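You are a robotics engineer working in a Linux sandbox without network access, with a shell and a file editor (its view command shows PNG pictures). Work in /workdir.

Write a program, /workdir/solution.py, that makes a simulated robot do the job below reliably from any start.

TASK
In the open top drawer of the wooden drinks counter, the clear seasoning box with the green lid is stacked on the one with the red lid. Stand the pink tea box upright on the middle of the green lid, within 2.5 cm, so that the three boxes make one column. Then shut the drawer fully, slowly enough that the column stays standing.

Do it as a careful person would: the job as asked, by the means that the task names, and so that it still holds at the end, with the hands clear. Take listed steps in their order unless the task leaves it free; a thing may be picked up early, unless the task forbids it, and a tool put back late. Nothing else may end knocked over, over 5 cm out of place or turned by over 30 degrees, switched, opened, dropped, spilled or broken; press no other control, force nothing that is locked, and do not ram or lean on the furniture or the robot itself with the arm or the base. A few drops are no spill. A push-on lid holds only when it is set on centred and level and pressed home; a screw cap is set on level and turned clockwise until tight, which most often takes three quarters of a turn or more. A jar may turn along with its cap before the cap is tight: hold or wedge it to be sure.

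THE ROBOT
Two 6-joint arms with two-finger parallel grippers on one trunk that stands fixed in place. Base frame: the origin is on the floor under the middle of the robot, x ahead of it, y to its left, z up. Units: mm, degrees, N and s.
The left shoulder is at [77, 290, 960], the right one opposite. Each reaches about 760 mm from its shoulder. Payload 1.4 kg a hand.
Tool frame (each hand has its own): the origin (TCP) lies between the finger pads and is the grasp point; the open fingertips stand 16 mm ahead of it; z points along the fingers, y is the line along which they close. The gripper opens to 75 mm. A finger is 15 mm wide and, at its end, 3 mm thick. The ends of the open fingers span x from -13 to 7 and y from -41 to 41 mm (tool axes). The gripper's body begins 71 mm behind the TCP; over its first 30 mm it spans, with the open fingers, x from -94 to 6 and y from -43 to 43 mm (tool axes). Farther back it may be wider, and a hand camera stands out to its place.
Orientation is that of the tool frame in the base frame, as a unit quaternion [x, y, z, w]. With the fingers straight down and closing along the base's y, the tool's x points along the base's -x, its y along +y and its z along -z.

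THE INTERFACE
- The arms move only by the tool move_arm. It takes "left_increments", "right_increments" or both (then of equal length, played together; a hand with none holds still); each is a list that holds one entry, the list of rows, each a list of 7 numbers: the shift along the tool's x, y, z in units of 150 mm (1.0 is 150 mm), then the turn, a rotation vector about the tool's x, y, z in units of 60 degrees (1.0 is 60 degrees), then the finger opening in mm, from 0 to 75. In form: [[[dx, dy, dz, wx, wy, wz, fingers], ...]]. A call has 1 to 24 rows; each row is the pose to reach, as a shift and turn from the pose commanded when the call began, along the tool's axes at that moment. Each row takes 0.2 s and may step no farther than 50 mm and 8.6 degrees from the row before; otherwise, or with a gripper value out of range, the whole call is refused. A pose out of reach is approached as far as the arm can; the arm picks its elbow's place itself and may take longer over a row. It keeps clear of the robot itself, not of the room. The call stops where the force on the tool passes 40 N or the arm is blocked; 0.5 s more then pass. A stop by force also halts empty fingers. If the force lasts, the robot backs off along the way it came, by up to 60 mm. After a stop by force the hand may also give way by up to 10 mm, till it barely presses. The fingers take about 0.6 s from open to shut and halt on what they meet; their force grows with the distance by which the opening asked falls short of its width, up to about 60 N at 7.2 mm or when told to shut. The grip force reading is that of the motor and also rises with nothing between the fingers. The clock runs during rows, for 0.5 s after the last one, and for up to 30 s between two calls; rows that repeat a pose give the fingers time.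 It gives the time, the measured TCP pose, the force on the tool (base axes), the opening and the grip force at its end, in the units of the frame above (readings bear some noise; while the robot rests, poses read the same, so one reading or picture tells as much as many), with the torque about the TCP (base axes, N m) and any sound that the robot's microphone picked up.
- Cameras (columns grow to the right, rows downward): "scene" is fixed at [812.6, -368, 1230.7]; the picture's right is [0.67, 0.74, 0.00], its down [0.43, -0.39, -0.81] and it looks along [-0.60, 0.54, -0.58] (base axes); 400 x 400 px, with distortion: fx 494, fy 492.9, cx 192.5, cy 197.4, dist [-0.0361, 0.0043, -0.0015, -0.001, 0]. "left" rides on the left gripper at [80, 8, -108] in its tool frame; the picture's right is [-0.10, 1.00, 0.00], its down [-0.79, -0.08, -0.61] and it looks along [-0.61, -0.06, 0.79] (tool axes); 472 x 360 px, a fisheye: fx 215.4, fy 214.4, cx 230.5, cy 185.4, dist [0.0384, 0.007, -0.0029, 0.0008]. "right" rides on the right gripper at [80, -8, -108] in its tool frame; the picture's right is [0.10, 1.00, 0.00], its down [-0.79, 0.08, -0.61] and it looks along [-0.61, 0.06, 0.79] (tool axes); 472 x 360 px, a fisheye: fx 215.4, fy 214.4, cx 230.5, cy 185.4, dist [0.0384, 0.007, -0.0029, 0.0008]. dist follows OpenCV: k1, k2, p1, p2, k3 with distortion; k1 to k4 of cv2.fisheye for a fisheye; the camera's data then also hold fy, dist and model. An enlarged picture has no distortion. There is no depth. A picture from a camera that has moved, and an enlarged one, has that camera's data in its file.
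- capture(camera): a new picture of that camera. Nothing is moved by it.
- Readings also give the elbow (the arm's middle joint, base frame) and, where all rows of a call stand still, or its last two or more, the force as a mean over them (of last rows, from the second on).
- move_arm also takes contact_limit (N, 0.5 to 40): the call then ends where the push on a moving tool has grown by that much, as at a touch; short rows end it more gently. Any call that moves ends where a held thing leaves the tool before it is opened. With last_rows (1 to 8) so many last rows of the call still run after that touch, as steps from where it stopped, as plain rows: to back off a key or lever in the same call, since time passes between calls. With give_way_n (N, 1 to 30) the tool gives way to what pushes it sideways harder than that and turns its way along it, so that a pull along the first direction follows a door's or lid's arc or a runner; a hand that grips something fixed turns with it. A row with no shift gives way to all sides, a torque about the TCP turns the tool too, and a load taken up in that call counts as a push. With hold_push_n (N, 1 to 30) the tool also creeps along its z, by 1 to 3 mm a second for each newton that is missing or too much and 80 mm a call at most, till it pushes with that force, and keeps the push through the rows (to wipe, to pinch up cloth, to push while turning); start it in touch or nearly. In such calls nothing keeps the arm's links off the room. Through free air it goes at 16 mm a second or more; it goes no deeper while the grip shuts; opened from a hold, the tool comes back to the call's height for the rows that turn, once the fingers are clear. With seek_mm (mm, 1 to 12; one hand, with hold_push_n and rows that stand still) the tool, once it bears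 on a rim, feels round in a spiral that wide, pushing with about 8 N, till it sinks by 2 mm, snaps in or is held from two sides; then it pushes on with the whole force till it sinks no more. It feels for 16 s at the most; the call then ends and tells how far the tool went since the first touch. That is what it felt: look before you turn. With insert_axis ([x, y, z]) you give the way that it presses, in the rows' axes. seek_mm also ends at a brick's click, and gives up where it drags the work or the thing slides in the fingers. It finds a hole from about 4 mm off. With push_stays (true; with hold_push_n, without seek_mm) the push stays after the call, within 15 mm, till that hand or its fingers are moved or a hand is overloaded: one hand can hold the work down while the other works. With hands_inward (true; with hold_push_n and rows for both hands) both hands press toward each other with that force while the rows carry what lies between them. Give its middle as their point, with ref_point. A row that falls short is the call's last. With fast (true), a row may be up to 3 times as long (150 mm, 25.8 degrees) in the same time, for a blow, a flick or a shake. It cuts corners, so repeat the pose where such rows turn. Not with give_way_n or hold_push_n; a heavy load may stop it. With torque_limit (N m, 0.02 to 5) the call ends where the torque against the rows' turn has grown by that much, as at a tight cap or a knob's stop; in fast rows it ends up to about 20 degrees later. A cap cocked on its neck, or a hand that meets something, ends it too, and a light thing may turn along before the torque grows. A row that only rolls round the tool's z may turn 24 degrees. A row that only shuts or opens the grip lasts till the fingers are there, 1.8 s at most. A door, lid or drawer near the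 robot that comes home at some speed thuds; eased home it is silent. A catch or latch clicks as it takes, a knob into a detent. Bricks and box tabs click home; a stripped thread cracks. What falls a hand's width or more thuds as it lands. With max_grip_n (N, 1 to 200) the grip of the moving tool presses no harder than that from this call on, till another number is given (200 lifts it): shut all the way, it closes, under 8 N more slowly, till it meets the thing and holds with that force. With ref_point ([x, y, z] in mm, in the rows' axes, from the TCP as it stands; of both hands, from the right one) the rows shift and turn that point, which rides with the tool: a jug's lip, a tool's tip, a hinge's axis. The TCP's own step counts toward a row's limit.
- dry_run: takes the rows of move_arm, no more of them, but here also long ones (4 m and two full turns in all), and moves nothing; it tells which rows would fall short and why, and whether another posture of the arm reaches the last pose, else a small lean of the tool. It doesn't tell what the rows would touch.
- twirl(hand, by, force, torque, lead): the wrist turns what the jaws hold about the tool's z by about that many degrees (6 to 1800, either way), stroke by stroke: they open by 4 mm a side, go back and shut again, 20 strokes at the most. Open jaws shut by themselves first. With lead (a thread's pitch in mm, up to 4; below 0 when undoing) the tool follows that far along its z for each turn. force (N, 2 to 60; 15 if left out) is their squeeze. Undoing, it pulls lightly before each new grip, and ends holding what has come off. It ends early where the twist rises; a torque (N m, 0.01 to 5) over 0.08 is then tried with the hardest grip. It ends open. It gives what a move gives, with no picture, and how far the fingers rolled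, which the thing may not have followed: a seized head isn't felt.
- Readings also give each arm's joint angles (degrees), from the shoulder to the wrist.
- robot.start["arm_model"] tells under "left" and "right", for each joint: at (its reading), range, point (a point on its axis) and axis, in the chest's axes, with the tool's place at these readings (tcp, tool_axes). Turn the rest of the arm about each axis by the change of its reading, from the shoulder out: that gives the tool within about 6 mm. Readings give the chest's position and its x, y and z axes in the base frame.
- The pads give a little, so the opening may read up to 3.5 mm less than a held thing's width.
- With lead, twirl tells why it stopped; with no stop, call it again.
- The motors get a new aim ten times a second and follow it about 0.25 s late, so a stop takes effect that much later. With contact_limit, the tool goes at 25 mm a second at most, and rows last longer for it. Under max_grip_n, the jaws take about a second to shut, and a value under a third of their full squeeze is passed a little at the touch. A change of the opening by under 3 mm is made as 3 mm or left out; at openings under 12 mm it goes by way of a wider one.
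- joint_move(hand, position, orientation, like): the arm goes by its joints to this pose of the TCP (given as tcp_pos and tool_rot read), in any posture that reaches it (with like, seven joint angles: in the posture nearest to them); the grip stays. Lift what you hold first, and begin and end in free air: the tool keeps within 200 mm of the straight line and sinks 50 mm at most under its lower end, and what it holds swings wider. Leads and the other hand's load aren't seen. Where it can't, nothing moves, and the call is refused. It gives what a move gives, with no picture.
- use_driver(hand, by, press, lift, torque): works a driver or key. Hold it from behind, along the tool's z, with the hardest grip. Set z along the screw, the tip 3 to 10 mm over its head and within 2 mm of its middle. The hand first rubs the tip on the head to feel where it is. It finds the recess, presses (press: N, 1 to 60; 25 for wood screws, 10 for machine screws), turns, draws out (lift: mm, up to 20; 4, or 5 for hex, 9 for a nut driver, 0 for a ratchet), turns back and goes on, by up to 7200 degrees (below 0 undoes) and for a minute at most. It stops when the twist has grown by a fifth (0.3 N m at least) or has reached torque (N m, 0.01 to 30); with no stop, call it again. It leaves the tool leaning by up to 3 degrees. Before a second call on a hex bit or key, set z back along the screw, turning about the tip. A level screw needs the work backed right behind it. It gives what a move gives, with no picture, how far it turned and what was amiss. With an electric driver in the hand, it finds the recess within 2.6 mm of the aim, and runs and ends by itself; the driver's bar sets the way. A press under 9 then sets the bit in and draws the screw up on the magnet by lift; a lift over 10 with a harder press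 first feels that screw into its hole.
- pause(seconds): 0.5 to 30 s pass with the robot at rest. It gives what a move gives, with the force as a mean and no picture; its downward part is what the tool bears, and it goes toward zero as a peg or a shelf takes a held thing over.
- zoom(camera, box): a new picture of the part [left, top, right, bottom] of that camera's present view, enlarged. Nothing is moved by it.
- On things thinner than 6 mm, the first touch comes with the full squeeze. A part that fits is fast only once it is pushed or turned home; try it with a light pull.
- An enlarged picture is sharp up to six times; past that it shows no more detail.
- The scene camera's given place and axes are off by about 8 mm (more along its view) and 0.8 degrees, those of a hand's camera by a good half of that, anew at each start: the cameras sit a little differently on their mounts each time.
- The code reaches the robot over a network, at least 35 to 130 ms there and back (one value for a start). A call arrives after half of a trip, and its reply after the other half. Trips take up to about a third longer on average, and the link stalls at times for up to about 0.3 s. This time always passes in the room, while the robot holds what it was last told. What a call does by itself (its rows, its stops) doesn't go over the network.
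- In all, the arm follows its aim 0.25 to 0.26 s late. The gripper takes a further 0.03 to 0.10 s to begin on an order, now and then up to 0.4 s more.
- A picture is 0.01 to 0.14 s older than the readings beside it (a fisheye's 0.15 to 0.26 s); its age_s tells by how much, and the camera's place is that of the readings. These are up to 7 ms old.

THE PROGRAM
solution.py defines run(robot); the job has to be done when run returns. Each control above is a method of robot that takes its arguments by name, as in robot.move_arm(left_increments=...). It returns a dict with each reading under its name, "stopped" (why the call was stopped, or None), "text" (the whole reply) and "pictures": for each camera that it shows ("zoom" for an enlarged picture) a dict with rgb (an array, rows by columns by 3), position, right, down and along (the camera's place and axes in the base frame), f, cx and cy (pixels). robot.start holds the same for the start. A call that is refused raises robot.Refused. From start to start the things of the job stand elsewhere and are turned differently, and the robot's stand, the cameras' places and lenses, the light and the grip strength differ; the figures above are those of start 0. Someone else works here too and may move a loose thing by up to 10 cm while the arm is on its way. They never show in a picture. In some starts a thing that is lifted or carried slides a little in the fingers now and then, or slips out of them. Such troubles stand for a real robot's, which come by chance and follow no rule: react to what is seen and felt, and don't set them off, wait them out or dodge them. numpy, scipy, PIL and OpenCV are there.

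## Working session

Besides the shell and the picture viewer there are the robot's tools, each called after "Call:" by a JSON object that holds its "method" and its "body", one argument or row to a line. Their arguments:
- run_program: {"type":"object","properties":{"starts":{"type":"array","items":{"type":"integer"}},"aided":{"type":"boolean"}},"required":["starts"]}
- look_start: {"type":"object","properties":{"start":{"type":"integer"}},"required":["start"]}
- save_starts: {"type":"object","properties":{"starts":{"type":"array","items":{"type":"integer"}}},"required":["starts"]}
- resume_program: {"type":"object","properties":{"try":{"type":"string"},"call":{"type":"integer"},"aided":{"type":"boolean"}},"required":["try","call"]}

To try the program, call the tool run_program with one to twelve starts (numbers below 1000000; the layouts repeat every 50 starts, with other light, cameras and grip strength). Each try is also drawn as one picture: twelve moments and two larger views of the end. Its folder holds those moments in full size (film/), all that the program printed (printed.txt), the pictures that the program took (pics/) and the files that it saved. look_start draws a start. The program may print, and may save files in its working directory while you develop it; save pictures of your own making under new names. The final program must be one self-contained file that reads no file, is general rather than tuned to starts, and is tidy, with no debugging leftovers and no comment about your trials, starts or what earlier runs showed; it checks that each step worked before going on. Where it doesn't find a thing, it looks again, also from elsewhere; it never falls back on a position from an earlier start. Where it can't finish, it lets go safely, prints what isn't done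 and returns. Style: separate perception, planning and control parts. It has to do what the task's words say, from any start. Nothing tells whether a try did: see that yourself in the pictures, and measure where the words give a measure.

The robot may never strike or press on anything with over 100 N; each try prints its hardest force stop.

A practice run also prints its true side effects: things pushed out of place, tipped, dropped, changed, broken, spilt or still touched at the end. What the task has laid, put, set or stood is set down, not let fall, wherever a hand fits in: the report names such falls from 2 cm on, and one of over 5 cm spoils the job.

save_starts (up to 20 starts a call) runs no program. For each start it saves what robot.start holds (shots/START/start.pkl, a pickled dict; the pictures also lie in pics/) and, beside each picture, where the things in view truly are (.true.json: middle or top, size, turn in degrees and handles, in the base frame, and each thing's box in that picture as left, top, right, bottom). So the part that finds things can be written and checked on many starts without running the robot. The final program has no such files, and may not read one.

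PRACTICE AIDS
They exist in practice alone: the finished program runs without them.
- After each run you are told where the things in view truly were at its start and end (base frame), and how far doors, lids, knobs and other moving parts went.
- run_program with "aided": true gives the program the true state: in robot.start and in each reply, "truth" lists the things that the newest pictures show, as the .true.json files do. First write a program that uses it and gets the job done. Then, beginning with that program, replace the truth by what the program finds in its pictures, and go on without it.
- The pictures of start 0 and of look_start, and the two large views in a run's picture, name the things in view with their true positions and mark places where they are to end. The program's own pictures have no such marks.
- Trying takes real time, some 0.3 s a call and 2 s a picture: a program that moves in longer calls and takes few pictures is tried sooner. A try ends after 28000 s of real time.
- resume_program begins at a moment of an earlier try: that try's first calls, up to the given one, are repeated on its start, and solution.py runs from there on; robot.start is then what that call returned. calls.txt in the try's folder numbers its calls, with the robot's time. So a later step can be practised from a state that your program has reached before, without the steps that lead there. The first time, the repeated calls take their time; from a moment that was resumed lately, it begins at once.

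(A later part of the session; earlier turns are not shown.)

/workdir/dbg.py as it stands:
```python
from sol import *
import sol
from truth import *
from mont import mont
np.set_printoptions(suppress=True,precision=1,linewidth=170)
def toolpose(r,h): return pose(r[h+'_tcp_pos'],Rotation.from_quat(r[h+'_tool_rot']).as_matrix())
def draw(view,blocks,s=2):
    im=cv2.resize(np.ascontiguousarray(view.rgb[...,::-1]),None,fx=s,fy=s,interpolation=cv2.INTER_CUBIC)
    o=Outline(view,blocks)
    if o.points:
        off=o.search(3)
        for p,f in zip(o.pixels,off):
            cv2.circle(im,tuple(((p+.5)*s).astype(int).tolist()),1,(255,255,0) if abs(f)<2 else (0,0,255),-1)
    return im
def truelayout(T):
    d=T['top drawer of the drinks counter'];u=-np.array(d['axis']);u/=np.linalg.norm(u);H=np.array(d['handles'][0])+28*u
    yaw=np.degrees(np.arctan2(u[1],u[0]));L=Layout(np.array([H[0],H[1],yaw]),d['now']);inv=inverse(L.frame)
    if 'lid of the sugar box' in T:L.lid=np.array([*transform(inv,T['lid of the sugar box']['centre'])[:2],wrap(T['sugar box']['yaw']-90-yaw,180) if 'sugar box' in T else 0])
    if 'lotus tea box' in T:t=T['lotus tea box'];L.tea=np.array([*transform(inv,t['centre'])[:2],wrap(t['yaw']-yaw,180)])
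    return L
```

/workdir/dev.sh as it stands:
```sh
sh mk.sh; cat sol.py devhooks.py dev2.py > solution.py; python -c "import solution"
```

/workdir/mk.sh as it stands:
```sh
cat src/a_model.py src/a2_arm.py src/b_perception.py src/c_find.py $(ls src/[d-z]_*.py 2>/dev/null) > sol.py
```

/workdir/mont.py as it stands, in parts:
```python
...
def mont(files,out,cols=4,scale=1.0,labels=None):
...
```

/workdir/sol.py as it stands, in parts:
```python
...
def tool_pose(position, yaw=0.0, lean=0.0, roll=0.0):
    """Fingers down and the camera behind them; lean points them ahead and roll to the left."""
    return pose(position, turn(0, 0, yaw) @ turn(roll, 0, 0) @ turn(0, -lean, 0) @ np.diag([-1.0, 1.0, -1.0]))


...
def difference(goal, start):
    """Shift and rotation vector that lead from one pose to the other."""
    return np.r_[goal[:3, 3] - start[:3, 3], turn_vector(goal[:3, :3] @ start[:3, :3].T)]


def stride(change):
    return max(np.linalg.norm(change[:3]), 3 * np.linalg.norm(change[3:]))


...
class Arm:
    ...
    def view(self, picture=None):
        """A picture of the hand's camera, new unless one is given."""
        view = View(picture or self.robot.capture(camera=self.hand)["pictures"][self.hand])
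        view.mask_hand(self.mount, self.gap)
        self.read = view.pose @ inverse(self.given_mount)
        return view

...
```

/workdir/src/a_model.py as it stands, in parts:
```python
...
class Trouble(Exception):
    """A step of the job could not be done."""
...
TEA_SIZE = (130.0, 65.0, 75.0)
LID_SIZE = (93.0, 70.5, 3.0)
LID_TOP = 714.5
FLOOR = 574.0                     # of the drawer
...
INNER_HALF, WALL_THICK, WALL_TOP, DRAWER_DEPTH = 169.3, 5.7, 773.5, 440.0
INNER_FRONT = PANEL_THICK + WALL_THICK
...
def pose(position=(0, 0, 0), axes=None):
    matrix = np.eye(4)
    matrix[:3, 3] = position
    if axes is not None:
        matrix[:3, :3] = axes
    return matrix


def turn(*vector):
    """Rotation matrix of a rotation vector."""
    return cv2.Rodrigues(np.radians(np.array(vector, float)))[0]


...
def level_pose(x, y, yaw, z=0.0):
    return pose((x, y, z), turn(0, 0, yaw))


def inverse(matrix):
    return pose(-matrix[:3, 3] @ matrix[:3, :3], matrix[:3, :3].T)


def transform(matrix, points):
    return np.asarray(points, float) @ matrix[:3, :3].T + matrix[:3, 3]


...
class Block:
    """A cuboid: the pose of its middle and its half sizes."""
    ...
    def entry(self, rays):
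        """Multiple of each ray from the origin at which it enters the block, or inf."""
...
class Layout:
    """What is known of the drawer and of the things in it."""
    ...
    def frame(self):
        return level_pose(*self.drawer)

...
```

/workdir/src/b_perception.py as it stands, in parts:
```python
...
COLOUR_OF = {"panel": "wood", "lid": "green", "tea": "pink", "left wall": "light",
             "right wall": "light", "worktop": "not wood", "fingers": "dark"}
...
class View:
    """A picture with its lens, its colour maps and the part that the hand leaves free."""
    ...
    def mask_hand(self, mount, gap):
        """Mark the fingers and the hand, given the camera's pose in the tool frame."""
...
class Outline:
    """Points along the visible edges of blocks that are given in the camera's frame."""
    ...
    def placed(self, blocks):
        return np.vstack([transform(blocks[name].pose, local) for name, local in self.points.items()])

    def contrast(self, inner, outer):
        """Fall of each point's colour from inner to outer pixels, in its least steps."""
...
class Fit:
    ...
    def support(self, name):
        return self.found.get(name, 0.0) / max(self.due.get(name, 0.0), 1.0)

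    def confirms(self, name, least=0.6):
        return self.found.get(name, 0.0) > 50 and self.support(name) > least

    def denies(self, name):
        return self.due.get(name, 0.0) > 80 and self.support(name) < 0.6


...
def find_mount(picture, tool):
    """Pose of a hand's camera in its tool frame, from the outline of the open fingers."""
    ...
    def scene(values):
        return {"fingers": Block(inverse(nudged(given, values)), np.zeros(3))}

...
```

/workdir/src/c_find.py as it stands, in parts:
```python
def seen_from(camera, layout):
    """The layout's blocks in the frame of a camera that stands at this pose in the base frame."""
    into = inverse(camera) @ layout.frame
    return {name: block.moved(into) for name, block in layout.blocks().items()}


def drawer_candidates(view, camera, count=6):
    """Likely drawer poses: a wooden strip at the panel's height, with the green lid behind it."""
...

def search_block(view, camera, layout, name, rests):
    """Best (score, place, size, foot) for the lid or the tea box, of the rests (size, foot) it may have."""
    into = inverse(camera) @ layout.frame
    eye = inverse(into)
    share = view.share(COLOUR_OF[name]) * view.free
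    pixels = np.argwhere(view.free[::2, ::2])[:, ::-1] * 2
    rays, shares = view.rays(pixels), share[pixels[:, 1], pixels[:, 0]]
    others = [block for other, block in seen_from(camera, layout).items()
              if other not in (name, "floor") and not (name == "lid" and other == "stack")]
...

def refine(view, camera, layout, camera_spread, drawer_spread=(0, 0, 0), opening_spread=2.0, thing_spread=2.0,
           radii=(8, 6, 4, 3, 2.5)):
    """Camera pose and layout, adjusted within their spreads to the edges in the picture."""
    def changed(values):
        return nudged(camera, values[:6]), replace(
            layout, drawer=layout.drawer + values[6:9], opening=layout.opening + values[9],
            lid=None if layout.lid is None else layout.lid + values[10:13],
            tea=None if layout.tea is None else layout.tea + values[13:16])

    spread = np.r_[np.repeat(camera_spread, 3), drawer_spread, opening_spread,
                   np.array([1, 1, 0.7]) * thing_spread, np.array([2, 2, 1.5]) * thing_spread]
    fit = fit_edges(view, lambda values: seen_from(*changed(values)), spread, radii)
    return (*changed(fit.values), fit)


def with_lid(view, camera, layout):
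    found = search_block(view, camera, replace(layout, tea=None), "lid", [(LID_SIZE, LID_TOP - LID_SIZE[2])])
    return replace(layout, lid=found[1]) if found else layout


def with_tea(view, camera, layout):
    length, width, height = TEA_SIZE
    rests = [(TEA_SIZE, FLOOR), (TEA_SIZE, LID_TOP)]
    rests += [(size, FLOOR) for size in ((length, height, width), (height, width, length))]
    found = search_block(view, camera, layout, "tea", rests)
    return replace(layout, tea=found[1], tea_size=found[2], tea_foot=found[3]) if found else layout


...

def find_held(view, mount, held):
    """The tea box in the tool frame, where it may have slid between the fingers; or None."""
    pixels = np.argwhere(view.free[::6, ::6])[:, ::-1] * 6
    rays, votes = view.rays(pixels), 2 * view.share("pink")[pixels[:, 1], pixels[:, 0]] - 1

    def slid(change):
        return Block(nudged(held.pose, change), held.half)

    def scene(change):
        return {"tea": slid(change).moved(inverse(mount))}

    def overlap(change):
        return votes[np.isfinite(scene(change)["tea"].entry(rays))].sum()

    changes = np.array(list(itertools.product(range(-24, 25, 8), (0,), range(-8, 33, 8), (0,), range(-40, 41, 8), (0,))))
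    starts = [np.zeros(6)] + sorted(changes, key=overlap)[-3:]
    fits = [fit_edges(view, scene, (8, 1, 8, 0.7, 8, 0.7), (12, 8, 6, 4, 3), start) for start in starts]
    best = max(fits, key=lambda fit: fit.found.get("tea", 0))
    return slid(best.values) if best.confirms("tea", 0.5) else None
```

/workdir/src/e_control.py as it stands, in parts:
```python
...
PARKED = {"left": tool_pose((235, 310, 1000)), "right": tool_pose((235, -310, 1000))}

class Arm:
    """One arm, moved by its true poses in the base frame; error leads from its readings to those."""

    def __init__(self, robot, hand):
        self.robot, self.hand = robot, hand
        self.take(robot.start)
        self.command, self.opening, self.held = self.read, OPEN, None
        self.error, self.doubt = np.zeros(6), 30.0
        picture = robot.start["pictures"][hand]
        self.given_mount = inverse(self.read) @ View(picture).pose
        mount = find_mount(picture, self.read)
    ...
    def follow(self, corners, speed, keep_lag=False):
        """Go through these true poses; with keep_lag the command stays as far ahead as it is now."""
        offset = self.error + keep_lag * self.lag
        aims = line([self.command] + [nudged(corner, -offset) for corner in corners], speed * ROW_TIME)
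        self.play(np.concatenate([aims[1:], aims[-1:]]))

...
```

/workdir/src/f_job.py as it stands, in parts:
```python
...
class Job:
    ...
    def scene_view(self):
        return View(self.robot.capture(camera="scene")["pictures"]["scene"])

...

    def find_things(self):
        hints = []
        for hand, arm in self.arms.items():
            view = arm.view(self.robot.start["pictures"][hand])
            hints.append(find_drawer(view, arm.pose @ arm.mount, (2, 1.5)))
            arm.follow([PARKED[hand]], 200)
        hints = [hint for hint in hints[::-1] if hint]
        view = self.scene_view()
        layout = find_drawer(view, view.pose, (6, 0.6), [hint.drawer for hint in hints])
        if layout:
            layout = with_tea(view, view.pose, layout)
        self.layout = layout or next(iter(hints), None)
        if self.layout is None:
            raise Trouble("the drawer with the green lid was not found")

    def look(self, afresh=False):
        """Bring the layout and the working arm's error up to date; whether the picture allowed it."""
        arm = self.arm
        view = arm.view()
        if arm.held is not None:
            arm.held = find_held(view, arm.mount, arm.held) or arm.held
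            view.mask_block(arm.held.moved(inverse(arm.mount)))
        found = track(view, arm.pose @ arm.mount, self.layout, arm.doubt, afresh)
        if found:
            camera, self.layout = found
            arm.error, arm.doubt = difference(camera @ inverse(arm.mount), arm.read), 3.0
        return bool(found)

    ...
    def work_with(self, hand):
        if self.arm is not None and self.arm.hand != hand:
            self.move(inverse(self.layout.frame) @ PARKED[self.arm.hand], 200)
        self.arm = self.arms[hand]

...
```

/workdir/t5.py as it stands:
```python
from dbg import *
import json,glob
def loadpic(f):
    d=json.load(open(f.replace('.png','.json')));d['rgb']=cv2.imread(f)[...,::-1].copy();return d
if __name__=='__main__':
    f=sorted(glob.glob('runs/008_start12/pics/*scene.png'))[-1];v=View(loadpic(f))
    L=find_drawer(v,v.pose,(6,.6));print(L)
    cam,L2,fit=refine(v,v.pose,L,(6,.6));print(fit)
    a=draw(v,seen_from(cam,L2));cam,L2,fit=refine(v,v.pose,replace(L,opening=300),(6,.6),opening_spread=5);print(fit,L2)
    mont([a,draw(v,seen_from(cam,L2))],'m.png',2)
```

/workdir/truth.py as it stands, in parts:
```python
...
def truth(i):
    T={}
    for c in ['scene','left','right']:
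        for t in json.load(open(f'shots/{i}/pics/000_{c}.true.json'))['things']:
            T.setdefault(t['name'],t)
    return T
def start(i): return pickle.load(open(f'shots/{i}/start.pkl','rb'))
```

View /workdir/m.png

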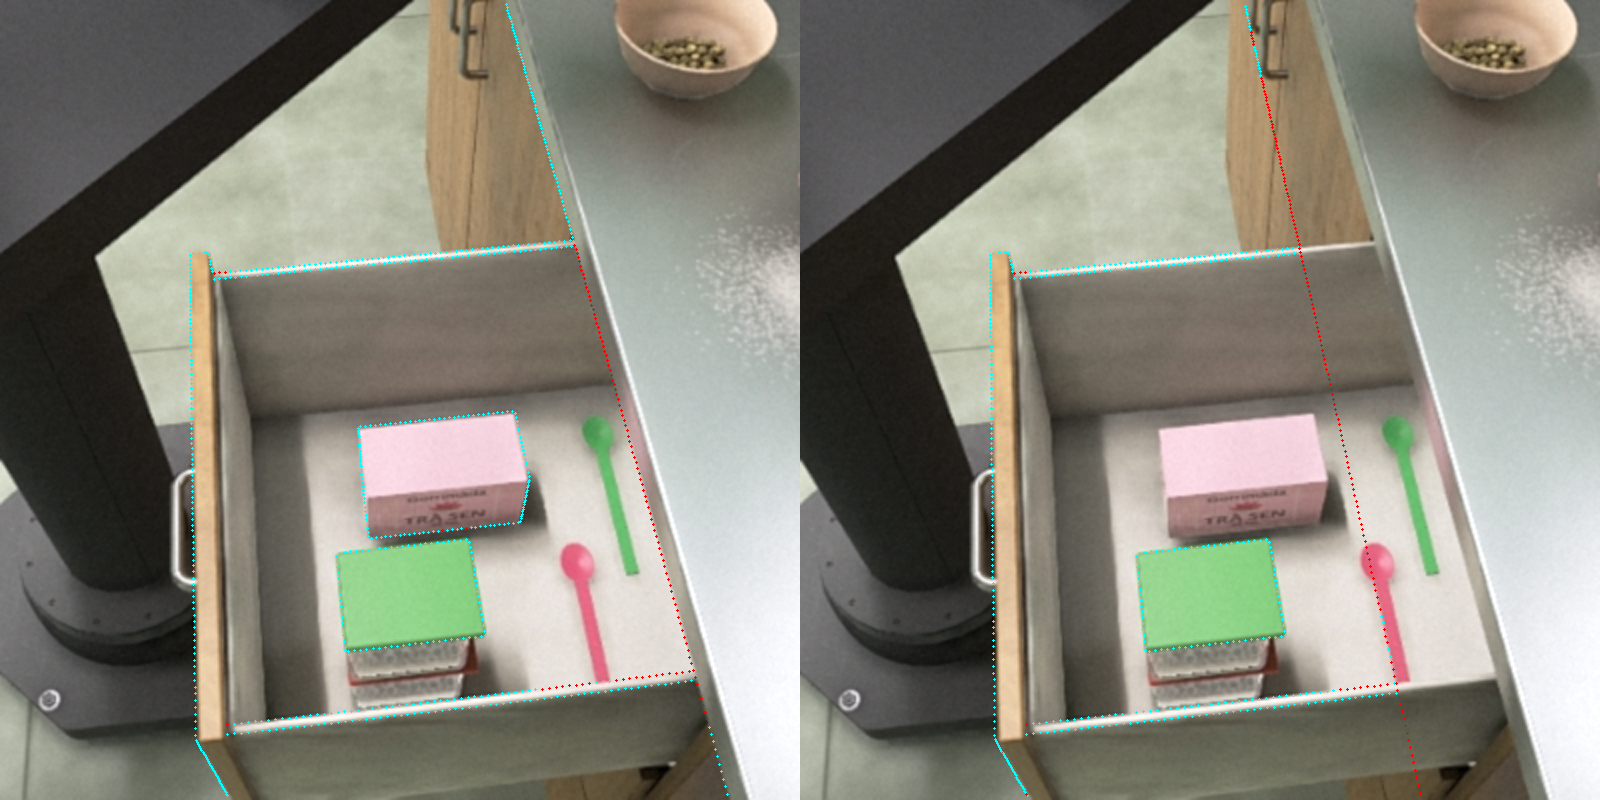

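```bash
cd /workdir && python - <<'EOF'
s=open('src/c_find.py').read()
a=s.index('def search_block');b=s.index('def refine')
new='''def search_block(view, camera, layout, name, size, foot):
    """The place (u, v, yaw) at which a block of this size best covers the colour of the lid or the tea box, or None."""
    into, half = inverse(camera) @ layout.frame, np.array(size) / 2
    eye = inverse(into)
    share = view.share(COLOUR_OF[name]) * view.free
    pixels = np.argwhere(view.free[::2, ::2])[:, ::-1] * 2
    rays, votes = view.rays(pixels), 2 * share[pixels[:, 1], pixels[:, 0]] - 1
    others = [block for other, block in seen_from(camera, layout).items()
              if other not in (name, "floor") and not (name == "lid" and other == "stack")]
    hidden_from = np.min([block.entry(rays) for block in others], axis=0)
    downward = rays @ eye[:3, :3].T
    depth = (foot + 1.5 * half[2] - eye[2, 3]) / np.minimum(downward[:, 2], -1e-3)
    spots = eye[:2, 3] + downward[:, :2] * depth[:, None]
    inside = (np.abs(spots[:, 1]) < INNER_HALF + 25) & (np.abs(spots[:, 0] - 200) < 210) & (depth > 0)
    labels = cv2.connectedComponents((share > 0.5).astype(np.uint8))[1][pixels[:, 1], pixels[:, 0]]
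    areas = np.bincount(labels[inside & (labels > 0)], minlength=1)
    best = (15, None)
    for label in [label for label in np.argsort(-areas)[:2] if areas[label] > 25]:
        middle = spots[inside & (labels == label)].mean(0)
        near = np.flatnonzero(np.linalg.norm(spots - middle, axis=1) < 170)
        thinning = 1 + len(near) // 1200
        near = near[::thinning]

        def score(place):
            block = Block(level_pose(*place, foot + half[2]), half)
            corners = block.corners()
            if np.abs(corners[:, 1]).max() > INNER_HALF + 14 or corners[:, 0].min() < INNER_FRONT - 14:
                return -np.inf
            return thinning * votes[near][block.moved(into).entry(rays[near]) < hidden_from[near]].sum()

        steps = (-36, -18, 0, 18, 36)
        place = max((np.array([*(middle + (du, dv)), yaw]) for du in steps for dv in steps
                     for yaw in range(-90, 90, 15)), key=score)
        for step in (8, 4, 4, 2):
            place = max((place + step * np.array(way) * (1, 1, 0.7)
                         for way in itertools.product((0, -1, 1), repeat=3)), key=score)
        if score(place) > best[0]:
            best = (score(place), place)
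    return best[1]


def contrast_after(view, blocks, motions, weights, across):
    """Mean contrast across the outlines of the blocks after each of these motions in the camera's frame."""
    outline = Outline(view, blocks)
    if not outline.points:
        return np.zeros(len(motions))
    moved = view.pixels(np.einsum("kij,nj->nki", motions[:, :3, :3], outline.placed(blocks)) + motions[:, :3, 3])
    step = across * outline.normals[:, None]
    weights = outline.weights * np.array([weights.get(name, 0.0) for name in outline.names])
    return weights @ np.clip(outline.contrast(moved - step, moved + step), -4, 4) / max(weights.sum(), 1e-6)


def aim_camera(view, camera, layout):
    """The camera's pose turned, by some degrees, so that the drawer's outlines fit roughly."""
    turns = np.array(list(itertools.product(range(-7, 8), range(-7, 8), range(-6, 7, 2))), float)
    motions = np.array([pose(axes=turn(*-vector)) for vector in turns])
    weights = {"lid": 1, "tea": 1, "panel": 1, "left wall": 0.2, "right wall": 0.2, "worktop": 0.2}
    score = contrast_after(view, seen_from(camera, layout), motions, weights, 0.015 * view.focal[0])
    return camera @ pose(axes=turn(*turns[np.argmax(score - 0.002 * (turns ** 2).sum(1))]))


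def best_shift(view, camera, layout, shifts, names):
    """Of the shifts (u, v, yaw) in the drawer frame, the one that lays the named bodies best on the picture."""
    into = inverse(camera) @ layout.frame
    motions = into @ np.array([level_pose(*shift) for shift in shifts]) @ inverse(into)
    return shifts[contrast_after(view, seen_from(camera, layout), motions, dict.fromkeys(names, 1), 2.0).argmax()]


'''
s=s[:a]+new+s[b:]
a=s.index('def with_lid');b=s.index('def find_held')
new='''def find_lid(view, camera, layout):
    """The layout with the green lid where its colour is, or without a lid."""
    bare = replace(layout, tea=None, lid=None)
    return replace(layout, lid=search_block(view, camera, bare, "lid", LID_SIZE, LID_TOP - LID_SIZE[2]))


def find_tea(view, camera, layout):
    """The layout with the tea box where and how it best fits the picture, or without one."""
    length, width, height = TEA_SIZE
    best = (0.55, replace(layout, tea=None))
    for size, foot in ((TEA_SIZE, FLOOR), (TEA_SIZE, LID_TOP), ((length, height, width), FLOOR),
                       ((height, width, length), FLOOR)):
        place = search_block(view, camera, layout, "tea", size, foot)
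        if place is None or (foot == LID_TOP and np.linalg.norm((place - layout.lid)[:2]) > 60):
            continue
        _, found, fit = refine(view, camera, replace(layout, tea=place, tea_size=size, tea_foot=foot), (2, 0.5),
                               thing_spread=3)
        if fit.confirms("tea", best[0]):
            best = (fit.support("tea") + 0.1, found)
        if best[0] > 1:
            break
    return best[1]


def find_drawer(view, camera, spread, hints=()):
    """The layout from one picture and perhaps some hints at the drawer's pose, or None."""
    best = (-np.inf, None, None)
    for drawer in [*hints, *drawer_candidates(view, camera)]:
        layout = Layout(drawer, 300.0)
        for steps in ((range(-27, 28, 3), (0,), range(-6, 7)), ((-2, 0, 2), range(-120, 121, 3), (-1, 0, 1))):
            shift = best_shift(view, camera, layout, list(itertools.product(*steps)),
                               ("panel", "left wall", "right wall")[:1 if len(steps[1]) == 1 else 3])
            layout = Layout(np.r_[transform(layout.frame, (*shift[:2], 0))[:2], layout.drawer[2] + shift[2]], 300.0)
        layout = find_lid(view, camera, layout)
        if layout.lid is None:
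            continue
        aimed, layout, fit = refine(view, camera, layout, spread, (20, 20, 4), 0, 10, (10, 8, 6, 4, 3, 2.5))
        merit = sum(fit.found.values()) - 0.3 * sum(fit.due.values())
        walls = sorted(fit.support(wall) for wall in ("left wall", "right wall") if fit.due.get(wall, 0) > 50)
        sound = fit.confirms("panel", 0.7) and fit.confirms("lid", 0.75) and walls and walls[-1] > 0.7
        if sound and walls[0] > 0.35 and merit > best[0]:
            best = (merit, aimed, layout)
    return best[2] and find_tea(view, best[1], find_opening(view, *best[1:]))


def find_opening(view, camera, layout):
    """The layout with the worktop's edge where the picture has it."""
    shifts = [(shift, 0, 0) for shift in sorted(range(-120, 121, 2), key=abs)]
    moved = replace(layout, opening=layout.opening + best_shift(view, camera, layout, shifts, ("worktop",))[0])
    _, moved, fit = refine(view, camera, moved, (0, 0), thing_spread=0)
    return moved if fit.confirms("worktop", 0.15) else layout


def track(view, camera, layout, doubt, afresh):
    """A hand camera's pose and the layout, brought up to date by its picture; or None if that doesn't fit.

    The tea box is searched for if afresh is set, and both it and the lid are if they have left their places.
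    """
    known = replace(layout, tea=None) if afresh and not layout.tea_on_lid else layout
    if doubt > 12:
        camera = aim_camera(view, camera, known)
    spread = (15, 2) if doubt > 12 else (4, 1)
    aimed, found, fit = refine(view, camera, known, spread, thing_spread=2 if afresh else 0.5)
    if fit.denies("lid") and not layout.tea_on_lid:
        aimed, found, fit = refine(view, camera, replace(known, lid=None), spread)
        aimed, found, fit = refine(view, aimed, find_lid(view, aimed, found), (4, 1), thing_spread=4)
        if not fit.confirms("lid"):
            return None
    if afresh or fit.denies("tea"):
        if fit.denies("tea"):
            aimed, found, fit = refine(view, camera, replace(found, tea=None), spread, thing_spread=0.5)
        aimed, found, fit = refine(view, aimed, find_tea(view, aimed, found), (3, 0.7))
    due, seen = sum(fit.due.values()), sum(fit.found.values())
    return (aimed, found) if seen > 120 and seen > 0.5 * due else None


'''
s=s[:a]+new+s[b:]
open('src/c_find.py','w').write(s)
s=open('src/f_job.py').read()
s=s.replace('''        if layout:
            layout = with_tea(view, view.pose, layout)
''','')
open('src/f_job.py','w').write(s)
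EOF
sh mk.sh; cat > t7.py <<'EOF'
from dbg import *
import time,sys
from multiprocessing import Pool
def one(i):
    S=start(i);T=truelayout(truth(i));out='%2d '%i
    def d(L):
        if L is None:return 'None'
        return '%s op%.0f lid %s tea %s %s'%(np.r_[transform(inverse(T.frame),(*L.drawer[:2],0))[:2],L.drawer[2]-T.drawer[2]].round(),L.opening,(L.lid-T.lid).round(),None if L.tea is None else (L.tea-T.tea).round(),'' if L.tea_size==TEA_SIZE and L.tea_foot==FLOOR else 'REST!')
    t0=time.time();v=View(S['pictures']['scene']);out+='scene '+d(find_drawer(v,v.pose,(6,.6)))+' %.0fs'%(time.time()-t0)
    for h in ('right','left'):
        p=S['pictures'][h];tool=toolpose(S,h);m=find_mount(p,tool);v=View(p);v.mask_hand(m,75)
        out+='\n      '+h+' '+d(find_drawer(v,tool@m,(2,1.5)))
    return out
if __name__=='__main__':
    for o in Pool(2).imap(one,[int(a) for a in sys.argv[1:]] or range(30)):print(o)
EOF
time OMP_NUM_THREADS=1 python t7.py
```

```text
 0 scene [-5. 11. -0.] op299 lid [2. 1. 0.] tea [0. 0. 1.]  2s
      right [-4. -3.  0.] op301 lid [3. 0. 1.] tea [ 2.  2. -1.] 
      left None
 1 scene [-6. -4. -0.] op300 lid [ 2. -0.  0.] tea [ 2.  1. -0.]  3s
      right [-8.  0. -1.] op301 lid [ 2. -1. -0.] tea [ 1. -0.  1.] 
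      left [-8.  4. -2.] op301 lid [ 0. -2.  1.] tea [ 1. -2. -0.] 
 2 scene [  2. -13.   1.] op300 lid [ 2.  1. -0.] tea [ 3.  2. -1.]  2s
      right [-4.  0. -0.] op301 lid [3. 1. 1.] tea [ 1.  1. -0.] 
      left [  9. -11.   3.] op300 lid [-1. -0.  2.] tea [-0. -1.  2.] 
 3 scene [ 4.  7. -0.] op300 lid [3. 0. 0.] tea [3. 2. 1.]  3s
      right [-5.  8.  3.] op300 lid [4. 2. 0.] tea [ 1.  3. -2.] 
      left [ 0. -4.  2.] op300 lid [-0. -1.  1.] tea [ 2. -1.  2.] 
 4 scene [-11.   8.  -0.] op300 lid [ 3. -1.  0.] tea [ 3. -1. -2.]  3s
      right [-14. -12.  -6.] op301 lid [ 2. -0.  2.] tea [0. 5. 2.] 
      left None
 5 scene [-8. -4.  0.] op300 lid [ 2.  0. -0.] tea [ 1.  1. -1.]  3s
      right [ 1. -6. -2.] op300 lid [ 3.  0. -0.] tea None 
      left [-6.  1.  1.] op300 lid [ 1. -1. -1.] tea [-1.  1. -0.] 
 6 scene [  4. -10.  -0.] op302 lid [ 2. -0.  0.] tea [ 2.  1. -1.]  3s
      right [-9. -1. -3.] op301 lid [ 2. -1.  0.] tea [ 2.  1. -2.] 
      left None
 7 scene [-8. -1. -0.] op300 lid [1. 1. 0.] tea [2. 4. 0.]  3s
      right [-4.  7. -1.] op300 lid [ 2. -1. -0.] tea [ 4.  2. -3.] 
      left [-12.   1.  -1.] op300 lid [-4. -1.  5.] tea [ 0. 19. -4.] REST!
 8 scene [-6. -7. -0.] op300 lid [1. 0. 0.] tea [3. 2. 0.]  3s
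      right [-7.  5.  1.] op302 lid [2. 0. 1.] tea [4. 2. 2.] 
      left [-10.   0.  -1.] op300 lid [-1. -0. -0.] tea [-0.  1.  0.] 
 9 scene None 3s
      right [-10.  -3.  -4.] op301 lid [ 4. -0.  1.] tea [ 2.  1. -1.] 
      left [ 4. -4.  2.] op300 lid [ 0. -1.  1.] tea [-1. -0.  0.] 
10 scene [ -6. -10.   1.] op300 lid [ 1. -0.  0.] tea [3. 1. 0.]  2s
      right [ 0. 17.  5.] op300 lid [3. 1. 0.] tea None 
      left None
11 scene [ 1. -9. -0.] op300 lid [2. 1. 0.] tea [ 1.  1. -0.]  3s
      right [-6.  4. -1.] op300 lid [ 3. -0.  0.] tea [-1.  1. -2.] 
      left None
12 scene None 2s
      right [-4. -1.  1.] op300 lid [ 2. -0.  0.] tea [-0.  0.  1.] 
      left [ 1.  2. -0.] op301 lid [-1. -1.  1.] tea [-1. -1. -0.] 
13 scene [-7.  9.  0.] op300 lid [ 1. -1.  0.] tea [2. 2. 2.]  3s
      right [-2. -1.  1.] op301 lid [ 2. -1.  1.] tea [-3. -0. -0.] 
      left None
14 scene [ 15. -16.  -0.] op301 lid [ 3. -0.  0.] tea [ 8.  3. -7.]  3s
      right [-0. -2. -3.] op302 lid [3. 0. 0.] tea [ 2.  1. -0.] 
      left [ 7. -2.  1.] op301 lid [ 1. -0.  1.] tea [1. 1. 0.] 
15 scene [-1.  1. -0.] op300 lid [1. 1. 0.] tea [ 2.  2. -0.]  3s
      right [-8.  5. -1.] op302 lid [ 2. -1.  0.] tea [ 1. -0.  1.] 
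      left [-23.  18.  -7.] op301 lid [-0. -1.  1.] tea [ 1. -2. -1.] 
16 scene [ 6. 12.  1.] op304 lid [ 3.  0. -0.] tea [-1.  4. -6.]  3s
      right [-7.  4.  2.] op302 lid [3. 0. 1.] tea [ 2.  1. -0.] 
      left None
17 scene [-0. -6. -0.] op301 lid [ 2. -0. -0.] tea [6. 1. 0.]  3s
      right [-1. -2.  1.] op298 lid [1. 1. 1.] tea [1. 4. 1.] 
      left [-14.  -7.  -2.] op300 lid [2. 1. 0.] tea [1. 0. 0.] 
18 scene None 2s
      right None
      left None
19 scene None 2s
      right [-2.  0. -2.] op300 lid [3. 0. 0.] tea [3. 0. 1.] 
      left None
20 scene [-3.  5. -0.] op300 lid [ 2.  0. -0.] tea [1. 1. 0.]  3s
      right [-4.  3. -2.] op303 lid [ 3. -2.  0.] tea [ 3. -1.  0.] 
      left None
21 scene [-6.  7. -0.] op299 lid [2. 1. 0.] tea [ 1.  0. -1.]  3s
      right [-2. -4.  1.] op301 lid [ 3. -0.  1.] tea [ 0. -2.  1.] 
      left None
22 scene [-3. -5. -1.] op301 lid [-0. -1. -1.] tea [ 2. -1.  0.]  2s
      right [-1. -7. -1.] op300 lid [ 2. -0.  0.] tea [ 0. -0.  1.] 
      left [ 1. -2.  1.] op300 lid [-2. -0.  1.] tea [-1. -0. -0.] 
23 scene [-6.  4. -1.] op300 lid [3. 0. 0.] tea [ 0. -1. -2.]  2s
      right [1. 2. 3.] op298 lid [3. 0. 1.] tea [ 1. -2.  1.] 
      left None
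24 scene [-1.  7.  0.] op300 lid [2. 0. 0.] tea [ 3.  2. -1.]  3s
      right [-7. -2. -1.] op300 lid [3. 0. 1.] tea [ 9. -0. -1.] REST!
      left None
25 scene [ 9.  1. -1.] op300 lid [ 1.  0. -1.] tea [ 4.  4. -5.]  3s
      right [ 6. -0. -3.] op300 lid [ 1. -0. -0.] tea [2. 1. 0.] 
      left None
26 scene None 3s
      right [-5.  1.  1.] op302 lid [2. 0. 0.] tea [ 0. -1.  1.] 
      left None
27 scene None 3s
      right [-4. -2. -3.] op300 lid [2. 1. 1.] tea [-1.  0.  0.] 
      left None
28 scene [-16.   3.   1.] op300 lid [1. 1. 0.] tea [1. 2. 1.]  3s
      right [-7. 11.  0.] op300 lid [ 2. -1. -1.] tea [17. -4.  1.] 
      left None
29 scene [-4. -7.  0.] op300 lid [ 1. -0.  0.] tea [1. 1. 0.]  2s
      right [-10.   4.  -2.] op301 lid [4. 1. 2.] tea [ 1. -1.  0.] 
      left [-2.  0. -1.] op301 lid [1. 2. 5.] tea [-1.  1.  1.] 
real	1m42.945s
user	3m18.871s
sys	0m3.354s
```

```bash
cd /workdir && cat > t8.py <<'EOF'
from t5 import *
ims=[]
def dbg(v,cam,T,spread):
    r0=sol.refine;log=[]
    def r(*a,**k):
        o=r0(*a,**k);log.append(o);return o
    sol.refine=r;L=find_drawer(v,cam,spread);sol.refine=r0
    rel=lambda d:np.r_[transform(inverse(T.frame),(*d[:2],0))[:2],d[2]-T.drawer[2]].round()
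    print(' cands',[rel(c) for c in drawer_candidates(v,cam)], L is not None)
    for c,l,f in log[:6]:print('   ',rel(l.drawer),' '.join('%s%.2f/%d'%(k[:2],f.support(k),f.due[k]) for k in f.due))
    c,l,f=refine(v,cam,T,(10,2));print('   true',' '.join('%s%.2f/%d'%(k[:2],f.support(k),f.due[k]) for k in f.due))
    ims.append(draw(v,seen_from(c,l),1))
f=sorted(glob.glob('runs/008_start12/pics/*scene.png'))[-1];v=View(loadpic(f));dbg(v,v.pose,truelayout(truth(12)),(6,.6))
for i in (9,18,19,26,27):
    print(i);S=start(i);v=View(S['pictures']['scene']);dbg(v,v.pose,truelayout(truth(i)),(6,.6))
S=start(18)
for h in('right','left'):
    p=S['pictures'][h];tool=toolpose(S,h);m=find_mount(p,tool);v=View(p);v.mask_hand(m,75);dbg(v,tool@m,truelayout(truth(18)),(2,1.5))
mont(ims,'m.png',4)
EOF
python t8.py
```

```text
 cands [array([19., 43.,  1.]), array([17., 63., -5.]), array([28., 23.,  7.]), array([22., 91., -8.]), array([198., 199., -86.]), array([189., 190., -77.])] True
    [10.  9. -1.] pa1.00/294 le0.98/363 ri0.86/474 wo0.40/411 li1.00/235
    [10.  8. -1.] pa1.00/294 le0.98/363 ri0.86/474 wo0.40/411 li1.00/235
    [ 8.  8. -1.] pa1.00/294 le0.98/363 ri0.86/474 wo0.40/411 li1.00/235
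    [10.  8. -1.] pa1.00/294 le0.98/363 ri0.86/474 wo0.40/411 li1.00/235
    [156. 174. -91.] pa0.00/290 le1.00/288 ri0.08/293 wo0.00/398 li1.00/96
    [10.  9. -1.] pa1.00/294 le0.98/363 ri0.86/474 wo0.40/411 li1.00/235
   true pa1.00/294 le0.98/363 ri0.86/475 wo0.40/411 li1.00/235 te1.00/268
9
 cands [array([-7., -6.,  1.]), array([-10., -76.,  -5.]), array([-12.,  -6.,   7.]), array([-18.,  45.,  10.]), array([-24., -57., -11.]), array([-24.,   6.,  13.])] False
    [-1. -8.  0.] pa0.88/544 le0.26/217 ri0.85/200 wo0.18/239 li1.00/166
    [-0. -8.  0.] pa0.88/544 le0.26/217 ri0.85/200 wo0.18/239 li1.00/166
    [-0. -8.  0.] pa0.88/544 le0.26/217 ri0.85/200 wo0.18/239 li1.00/166
    [-1. -8.  0.] pa0.89/544 le0.26/217 ri0.85/200 wo0.18/239 li1.00/166
    [-1. -6.  0.] pa0.89/544 le0.26/217 ri0.85/200 wo0.18/239 li1.00/166
    [-1. -6.  0.] pa0.89/544 le0.26/217 ri0.85/200 wo0.18/239 li1.00/166
   true pa0.89/544 le0.26/218 ri0.85/199 wo0.18/236 li1.00/167 te1.00/191
18
 cands [array([-20., -55.,  -2.]), array([-25., -72.,   4.]), array([-22., -58.,  -8.]), array([ 46., 247., -47.]), array([-31.,  52.,   7.]), array([-45.,  49.,  13.])] False
    [-8.  5.  0.] pa0.67/549 le0.18/219 ri0.97/227 wo0.02/262 li1.00/167
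    [-9.  5.  0.] pa0.67/550 le0.16/219 ri0.97/227 wo0.02/262 li1.00/167
    [-8.  5.  0.] pa0.67/549 le0.18/219 ri0.97/227 wo0.02/262 li1.00/167
    [-9.  5.  0.] pa0.67/550 le0.16/219 ri0.97/227 wo0.02/262 li1.00/167
    [-12. -56.   1.] pa0.65/518 le0.14/226 ri0.46/128 wo0.02/244 li1.00/169
   true pa0.67/549 le0.18/219 ri0.97/226 wo0.02/262 li1.00/167 te1.00/78
19
 cands [array([  5., -11.,   1.]), array([-1., 23., -5.]), array([10., 11.,  7.]), array([27.,  6., 13.]), array([ 27., -17., -11.]), array([64., 14., 25.])] False
    [ 15. -20.   2.] pa0.48/293 le0.78/355 ri0.98/201 wo0.49/333 li0.00/40
    [84. 22. 30.] pa0.13/521 le0.00/320 ri0.13/343 wo0.02/245 li0.31/160
   true pa0.63/298 le0.78/349 ri0.35/275 wo0.59/327 li0.79/233 te1.00/271
26
 cands [array([  3., -76.,  -5.]), array([   0., -107.,   -2.]), array([  0., -68.,   1.]), array([  6., -79., -11.]), array([  3., -76.,   7.]), array([ -5., -34.,  10.])] False
    [2. 1. 1.] pa0.67/418 le0.51/231 ri0.97/272 wo0.45/282 li1.00/149
    [2. 1. 0.] pa0.67/418 le0.50/231 ri0.97/272 wo0.45/282 li1.00/149
    [2. 1. 1.] pa0.67/418 le0.51/231 ri0.97/272 wo0.45/282 li1.00/149
    [4. 3. 0.] pa0.67/418 le0.51/231 ri0.97/272 wo0.45/282 li1.00/149
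    [2. 1. 1.] pa0.67/418 le0.51/231 ri0.97/272 wo0.45/282 li1.00/149
    [1. 0. 1.] pa0.67/418 le0.50/231 ri0.97/272 wo0.45/282 li1.00/149
   true pa0.68/417 le0.51/232 ri0.97/273 wo0.45/282 li1.00/150 te0.99/105
27
 cands [array([-14., -93.,   4.]), array([-17., -96.,  -2.]), array([-14., -48.,  -8.]), array([-17., -96.,  10.]), array([ -25., -105.,   16.]), array([-17., -45., -14.])] False
    [-9. -8. -0.] pa0.85/523 le0.29/230 ri0.84/252 wo0.29/246 li1.00/168
    [-9. -8. -0.] pa0.85/523 le0.27/230 ri0.84/252 wo0.29/246 li1.00/168
    [-9. -7. -0.] pa0.85/523 le0.30/230 ri0.84/252 wo0.29/246 li1.00/168
    [-10.  16.  -0.] pa0.57/509 le0.17/227 ri0.34/276 wo0.28/255 li1.00/168
    [  -7. -106.   11.] pa0.19/498 le0.20/226 ri0.62/134 wo0.01/250 li1.00/168
    [   2. -101.   -8.] pa0.19/436 le0.17/248 ri0.56/143 wo0.16/192 li1.00/167
   true pa0.85/522 le0.31/229 ri0.84/252 wo0.29/245 li1.00/168 te0.90/66
 cands [array([ 99., 194., -86.]), array([105., 199., -92.]), array([-14., -16.,   4.]), array([-20.,  35.,  -2.]), array([ 91., 191., -80.]), array([-25.,  58.,  -8.])] False
    [179. 172. -88.] pa0.03/218 le0.50/85 ri0.51/290 wo0.05/193 li1.00/37
    [176. 206. -88.] pa0.10/225 le0.51/108 ri0.51/289 wo0.01/222 li1.00/37
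    [-4.  5.  2.] pa0.77/517 le1.00/184 ri0.52/48 wo0.61/92 li0.91/20
    [-4.  5.  2.] pa0.77/517 le1.00/184 ri0.52/48 wo0.57/92 li0.91/20
    [-4.  5.  2.] pa0.77/517 le1.00/184 ri0.52/48 wo0.59/92 li1.00/37
   true pa0.77/516 le1.00/184 ri0.52/48 wo0.59/92 li1.00/21 te1.00/43
 cands [array([-3., 75.,  1.]), array([258., 363.,  -2.]), array([258., 380.,  -8.]), array([260., 338.,   7.]), array([122., 267., -77.]), array([136., 270., -83.])] False
   true pa1.00/349 le0.82/290 wo0.65/190 li1.00/26 te0.95/155
```

View /workdir/m.png

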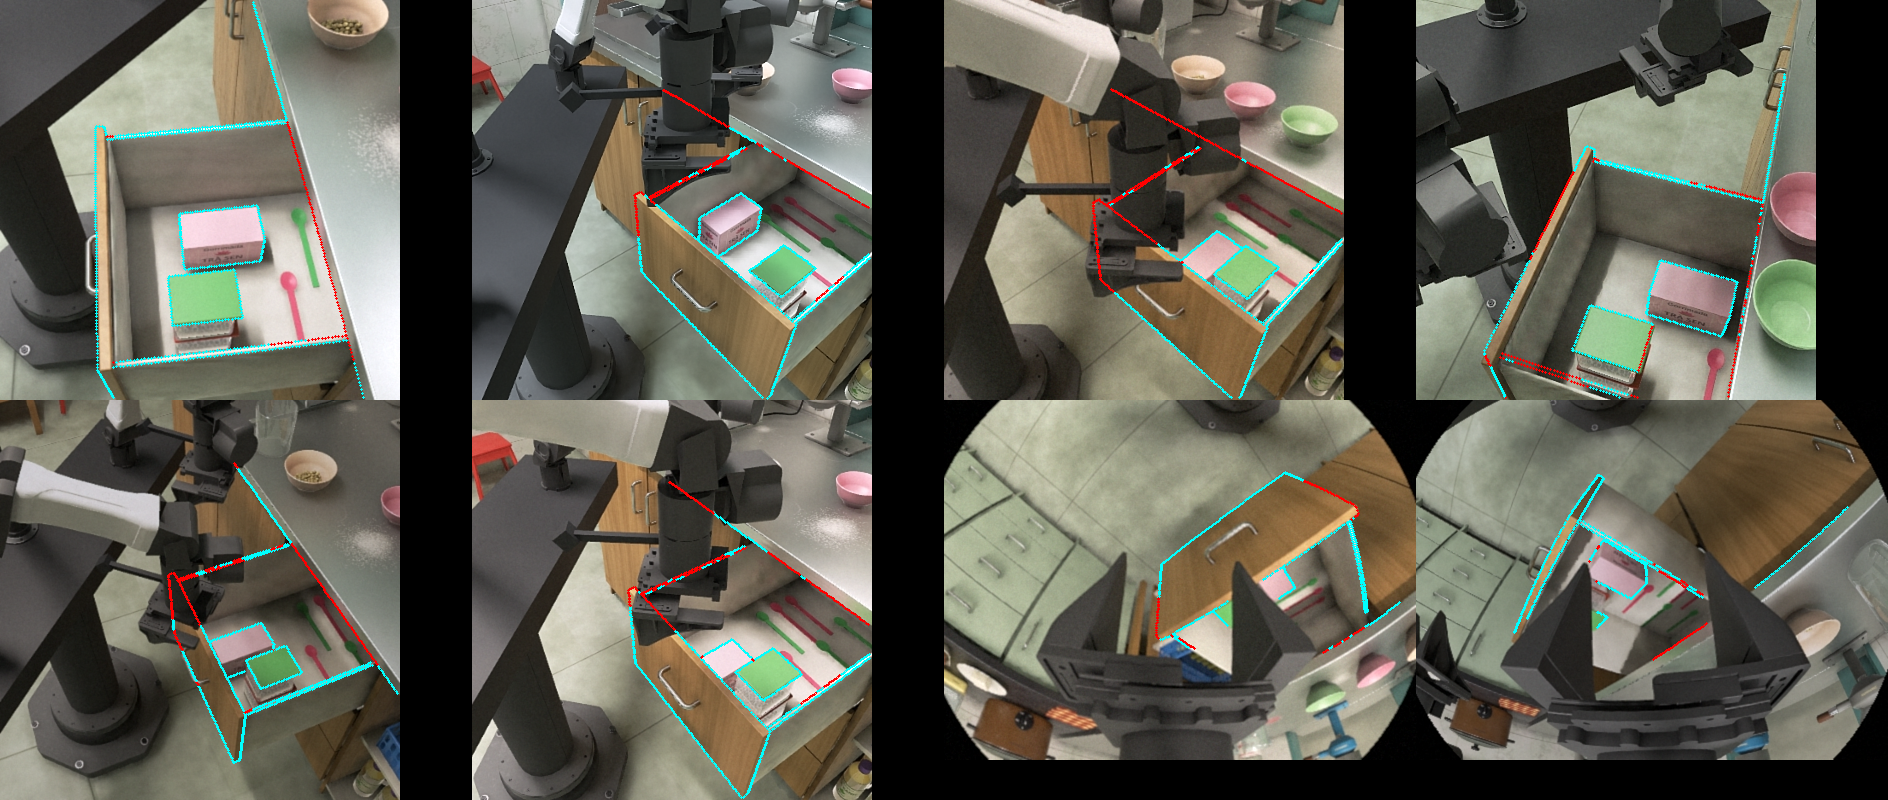

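```bash
cd /workdir && python - <<'EOF'
s=open('src/c_find.py').read()
a=s.index('        walls = sorted(');b=s.index('            best = (merit, aimed, layout)')
s=s[:a]+'''        walled = fit.confirms("left wall", 0.7) or fit.confirms("right wall", 0.7)
        if walled and fit.confirms("panel") and fit.confirms("lid", 0.75) and merit > best[0]:
'''+s[b:]
open('src/c_find.py','w').write(s)
s=open('src/f_job.py').read()
a=s.index('    def find_things');b=s.index('    def look(')
s=s[:a]+'''    def find_things(self):
        """Find the drawer, best by the scene camera; failing that by a hand's, from one place after another."""
        found = []
        for hand, arm in self.arms.items():
            found.append(find_drawer(arm.view(self.robot.start["pictures"][hand]), arm.pose @ arm.mount, (2, 1.5)))
            arm.follow([PARKED[hand]], 200)
        view = self.scene_view()
        found.append(find_drawer(view, view.pose, (6, 0.6), [layout.drawer for layout in found if layout]))
        self.layout = next((layout for layout in reversed(found) if layout), None)
        self.arm = self.arms["right"]
        for lookout in LOOKOUTS:
            if self.layout is None:
                self.arm.follow([lookout], 150)
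                self.layout = find_drawer(self.arm.view(), self.arm.pose @ self.arm.mount, (2, 1.5))
        if self.layout is None:
            raise Trouble("the drawer with the green lid was not found")

'''+s[b:]
s=s.replace("if self.arm is not None and self.arm.hand != hand:","if self.arm.hand != hand and stride(difference(self.arm.pose, PARKED[self.arm.hand])) > 50:")
open('src/f_job.py','w').write(s)
s=open('src/e_control.py').read()
s=s.replace('''

class Arm:''','''LOOKOUTS = [tool_pose((x, y, 1010), yaw, 10) for x, y, yaw in ((420, -120, 20), (480, -30, 40), (380, 30, 0), (450, -220, -25))]


class Arm:''')
open('src/e_control.py','w').write(s)
EOF
sh dev.sh
```

```text
(no output)
```

Call:
{"method": "run_program", "body": {
  "starts": [12],
  "aided": true
}}

```text
start 12: the program ran to its end; ended at 101 s after 55 calls; force stops 1, the hardest at 40 N; side effects: none; picture: runs/009_start12/film.png
truly, at the start (base frame, mm): lotus tea box middle [421.0, 103.0, 611.0], turned -135.0 degrees; lid of the sugar box middle [491.0, -32.0, 714.0], turned to -0.0 degrees (shut 0.0, open 110.0); top drawer of the drinks counter middle [479.0, 62.0, 647.0], slid to 300.0 (shut 0.0, open 391.0); bowl of soybeans middle [424.0, 396.0, 868.0], turned 135.0 degrees; dessert bowl middle [605.0, 322.0, 866.0], turned 135.0 degrees; juice jug middle [291.0, 489.0, 898.0], turned -135.0 degrees; sugar box middle [488.0, -35.0, 678.0], turned 135.0 degrees; lid of the salt box middle [491.0, -32.0, 642.0], turned to -0.0 degrees (shut 0.0, open 110.0); dessert bowl middle [700.0, 226.0, 866.0], turned 135.0 degrees; salt box middle [488.0, -35.0, 606.0], turned 135.0 degrees; dessert spoon middle [537.0, 199.0, 575.0], turned 135.0 degrees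; dessert spoon middle [570.0, 236.0, 575.0], turned 135.0 degrees; takeaway cup middle [757.0, 49.0, 890.0], turned 135.0 degrees
truly, at the end (base frame, mm): lotus tea box middle [705.0, 180.0, 755.0], turned -134.0 degrees; lid of the sugar box middle [705.0, 181.0, 714.0], turned to -0.0 degrees (shut 0.0, open 110.0); top drawer of the drinks counter middle [691.0, 274.0, 647.0], slid to -0.0 (shut 0.0, open 391.0); sugar box middle [701.0, 177.0, 678.0], turned 135.0 degrees; lid of the salt box middle [703.0, 180.0, 642.0], turned to -0.0 degrees (shut 0.0, open 110.0); salt box middle [700.0, 177.0, 606.0], turned 135.0 degrees; takeaway cup middle [757.0, 49.0, 890.0], turned 135.0 degrees; juice jug middle [291.0, 489.0, 898.0], turned -135.0 degrees; bowl of soybeans middle [424.0, 396.0, 868.0], turned 135.0 degrees; takeaway cup middle [824.0, -18.0, 890.0], turned 135.0 degrees; dessert bowl middle [605.0, 322.0, 866.0], turned 135.0 degrees; dessert spoon middle [803.0, 293.0, 575.0], turned 135.0 degrees; takeaway cup middle [891.0, -85.0, 890.0], turned 135.0 degrees; second drawer of the drinks counter middle [691.0, 274.0, 415.0], slid to 0.0 (shut 0.0, open 391.0); dessert spoon middle [749.0, 411.0, 575.0], turned 135.0 degrees; length of sugar cane middle [899.0, -70.0, 472.0], turned -46.0 degrees
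truly, parts that move: lid of the sugar box turns from 0 (shut) to 110 (open) degrees: -0 at the start, -0 to -0 on the way, -0 at the end; top drawer of the drinks counter slides from 0 (shut) to 391 (open) mm: 300 at the start, -0 to 300 on the way, -0 at the end; lid of the salt box turns from 0 (shut) to 110 (open) degrees: -0 at the start, -0 to -0 on the way, -0 at the end; motor switch of the cane press turns from -12 (shut) to 12 (open) degrees: -12 at the start, -12 to -12 on the way, -12 at the end; second door of the drinks counter turns from 0 (shut) to 110 (open) degrees: 0 at the start, 0 to 0 on the way, 0 at the end; second drawer of the drinks counter slides from 0 (shut) to 391 (open) mm: 0 at the start, 0 to 0 on the way, 0 at the end
9.8 lag [-8.3 -1.4 -0.5  0.9  1.4  1.7] off [-2.   1.1  0.6  0.2  0.   0.8] F [-9.7  0.4  6.6]
   #47 t89.2 right rows 5 d [ 1.5  7.4 29.7] at [506.1, -28.5, 752.0] F [-7.6, -7.1, 6.2] gap 0.0 0.7   
push 160.9 lag [-9.8  0.7  0.3  1.3  0.9  2.5] off [-2.3  1.3  0.8  0.3 -0.4  0.8] F [-10.4   0.2   6.2]
   #48 t90.8 right rows 5 d [ 2.4  5.8 30. ] at [527.7, -6.4, 751.9] F [-9.0, -5.8, 6.0] gap 0.0 0.6   
push 191.9 lag [-11.6   3.    1.7   1.3   0.5   3.5] off [-2.5  1.6  1.5 -0.  -0.3  1. ] F [-10.5   2.1   6. ]
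   #49 t92.3 right rows 5 d [ 3.2  3.8 30.3] at [550.3, 16.4, 751.1] F [-9.3, -5.3, 6.2] gap 0.0 0.3   
push 224.1 lag [-12.7   6.4   3.2   1.4  -0.1   3.6] off [-2.5  1.8  1.5 -0.  -0.4  0.2] F [-10.4   2.7   6.2]
   #50 t93.9 right rows 5 d [ 4.3  2.2 30.2] at [574.0, 37.2, 750.8] F [-8.9, -6.2, 5.7] gap 0.0 0.6   
push 255.6 lag [-12.6   7.9   5.3   1.7  -0.6   4.3] off [-1.   0.5  2.1  0.1 -0.4  0.8] F [-10.7   1.8   5.7]
   #51 t95.5 right rows 5 d [ 2.3 -1.1 12.3] at [582.8, 46.6, 750.7] F [-10.2, -6.8, 7.1] gap 0.0 0.9   
push 268.4 lag [-13.2   9.4   7.6   1.8  -1.1   4. ] off [-1.2  0.9  2.3  0.1 -0.4 -0.2] F [-12.1   2.2   7.1]
   #52 t97.0 right rows 5 d [ 2.2 -1.5 12.3] at [592.2, 55.7, 750.4] F [-10.2, -7.2, 6.4] gap 0.0 1.3   
push 281.5 lag [-13.5  10.9   9.9   1.9  -1.2   4.6] off [-1.   0.8  2.4 -0.1  0.   0.6] F [-12.3   1.9   6.4]
   #53 t98.6 right rows 5 d [ 2.4 -1.8 12.1] at [601.7, 66.0, 750.1] F [-10.5, -6.0, 6.4] gap 0.0 1.1   
push 295.4 lag [-13.5  13.5  12.3   2.4  -1.6   4.5] off [-1.3  1.3  2.4  0.4 -0.3  0.1] F [-11.7   3.    6.4]
   #54 t100.2 right rows 5 d [ 2.  -1.9 12.1] at [604.3, 68.0, 749.0] F [-21.7, -14.2, 9.2] gap 0.0 0.2   ['heard: thud']
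push 298.7 lag [-20.8   8.4  13.8   4.   -3.4   5.1] off [-1.   1.   1.4  1.8 -2.   0.4] F [-25.5   4.9   9.2]
   #55 t101.2 right rows 5 d [ 2.4 -0.9 11.9] at [599.4, 69.3, 752.1] F [-0.9, -0.3, -1.2] gap 0.0 0.1  stopped in row 3 (right hand): the force on the tool passed its limit at 40 N (the readings are from after the stop); the commanded pose is now the measured one ['stops so far: 1, the hardest at 40 N', 'stopped in row 3 (right hand): the force on the tool passed its limit at 40 N (the readings are from after the stop); the commanded pose is now the measured one']
Not done: the right arm stopped: stopped in row 3 (right hand): the force on the tool passed its limit at 40 N (the readings are from after the stop); the commanded pose is now the measured one.
END
```

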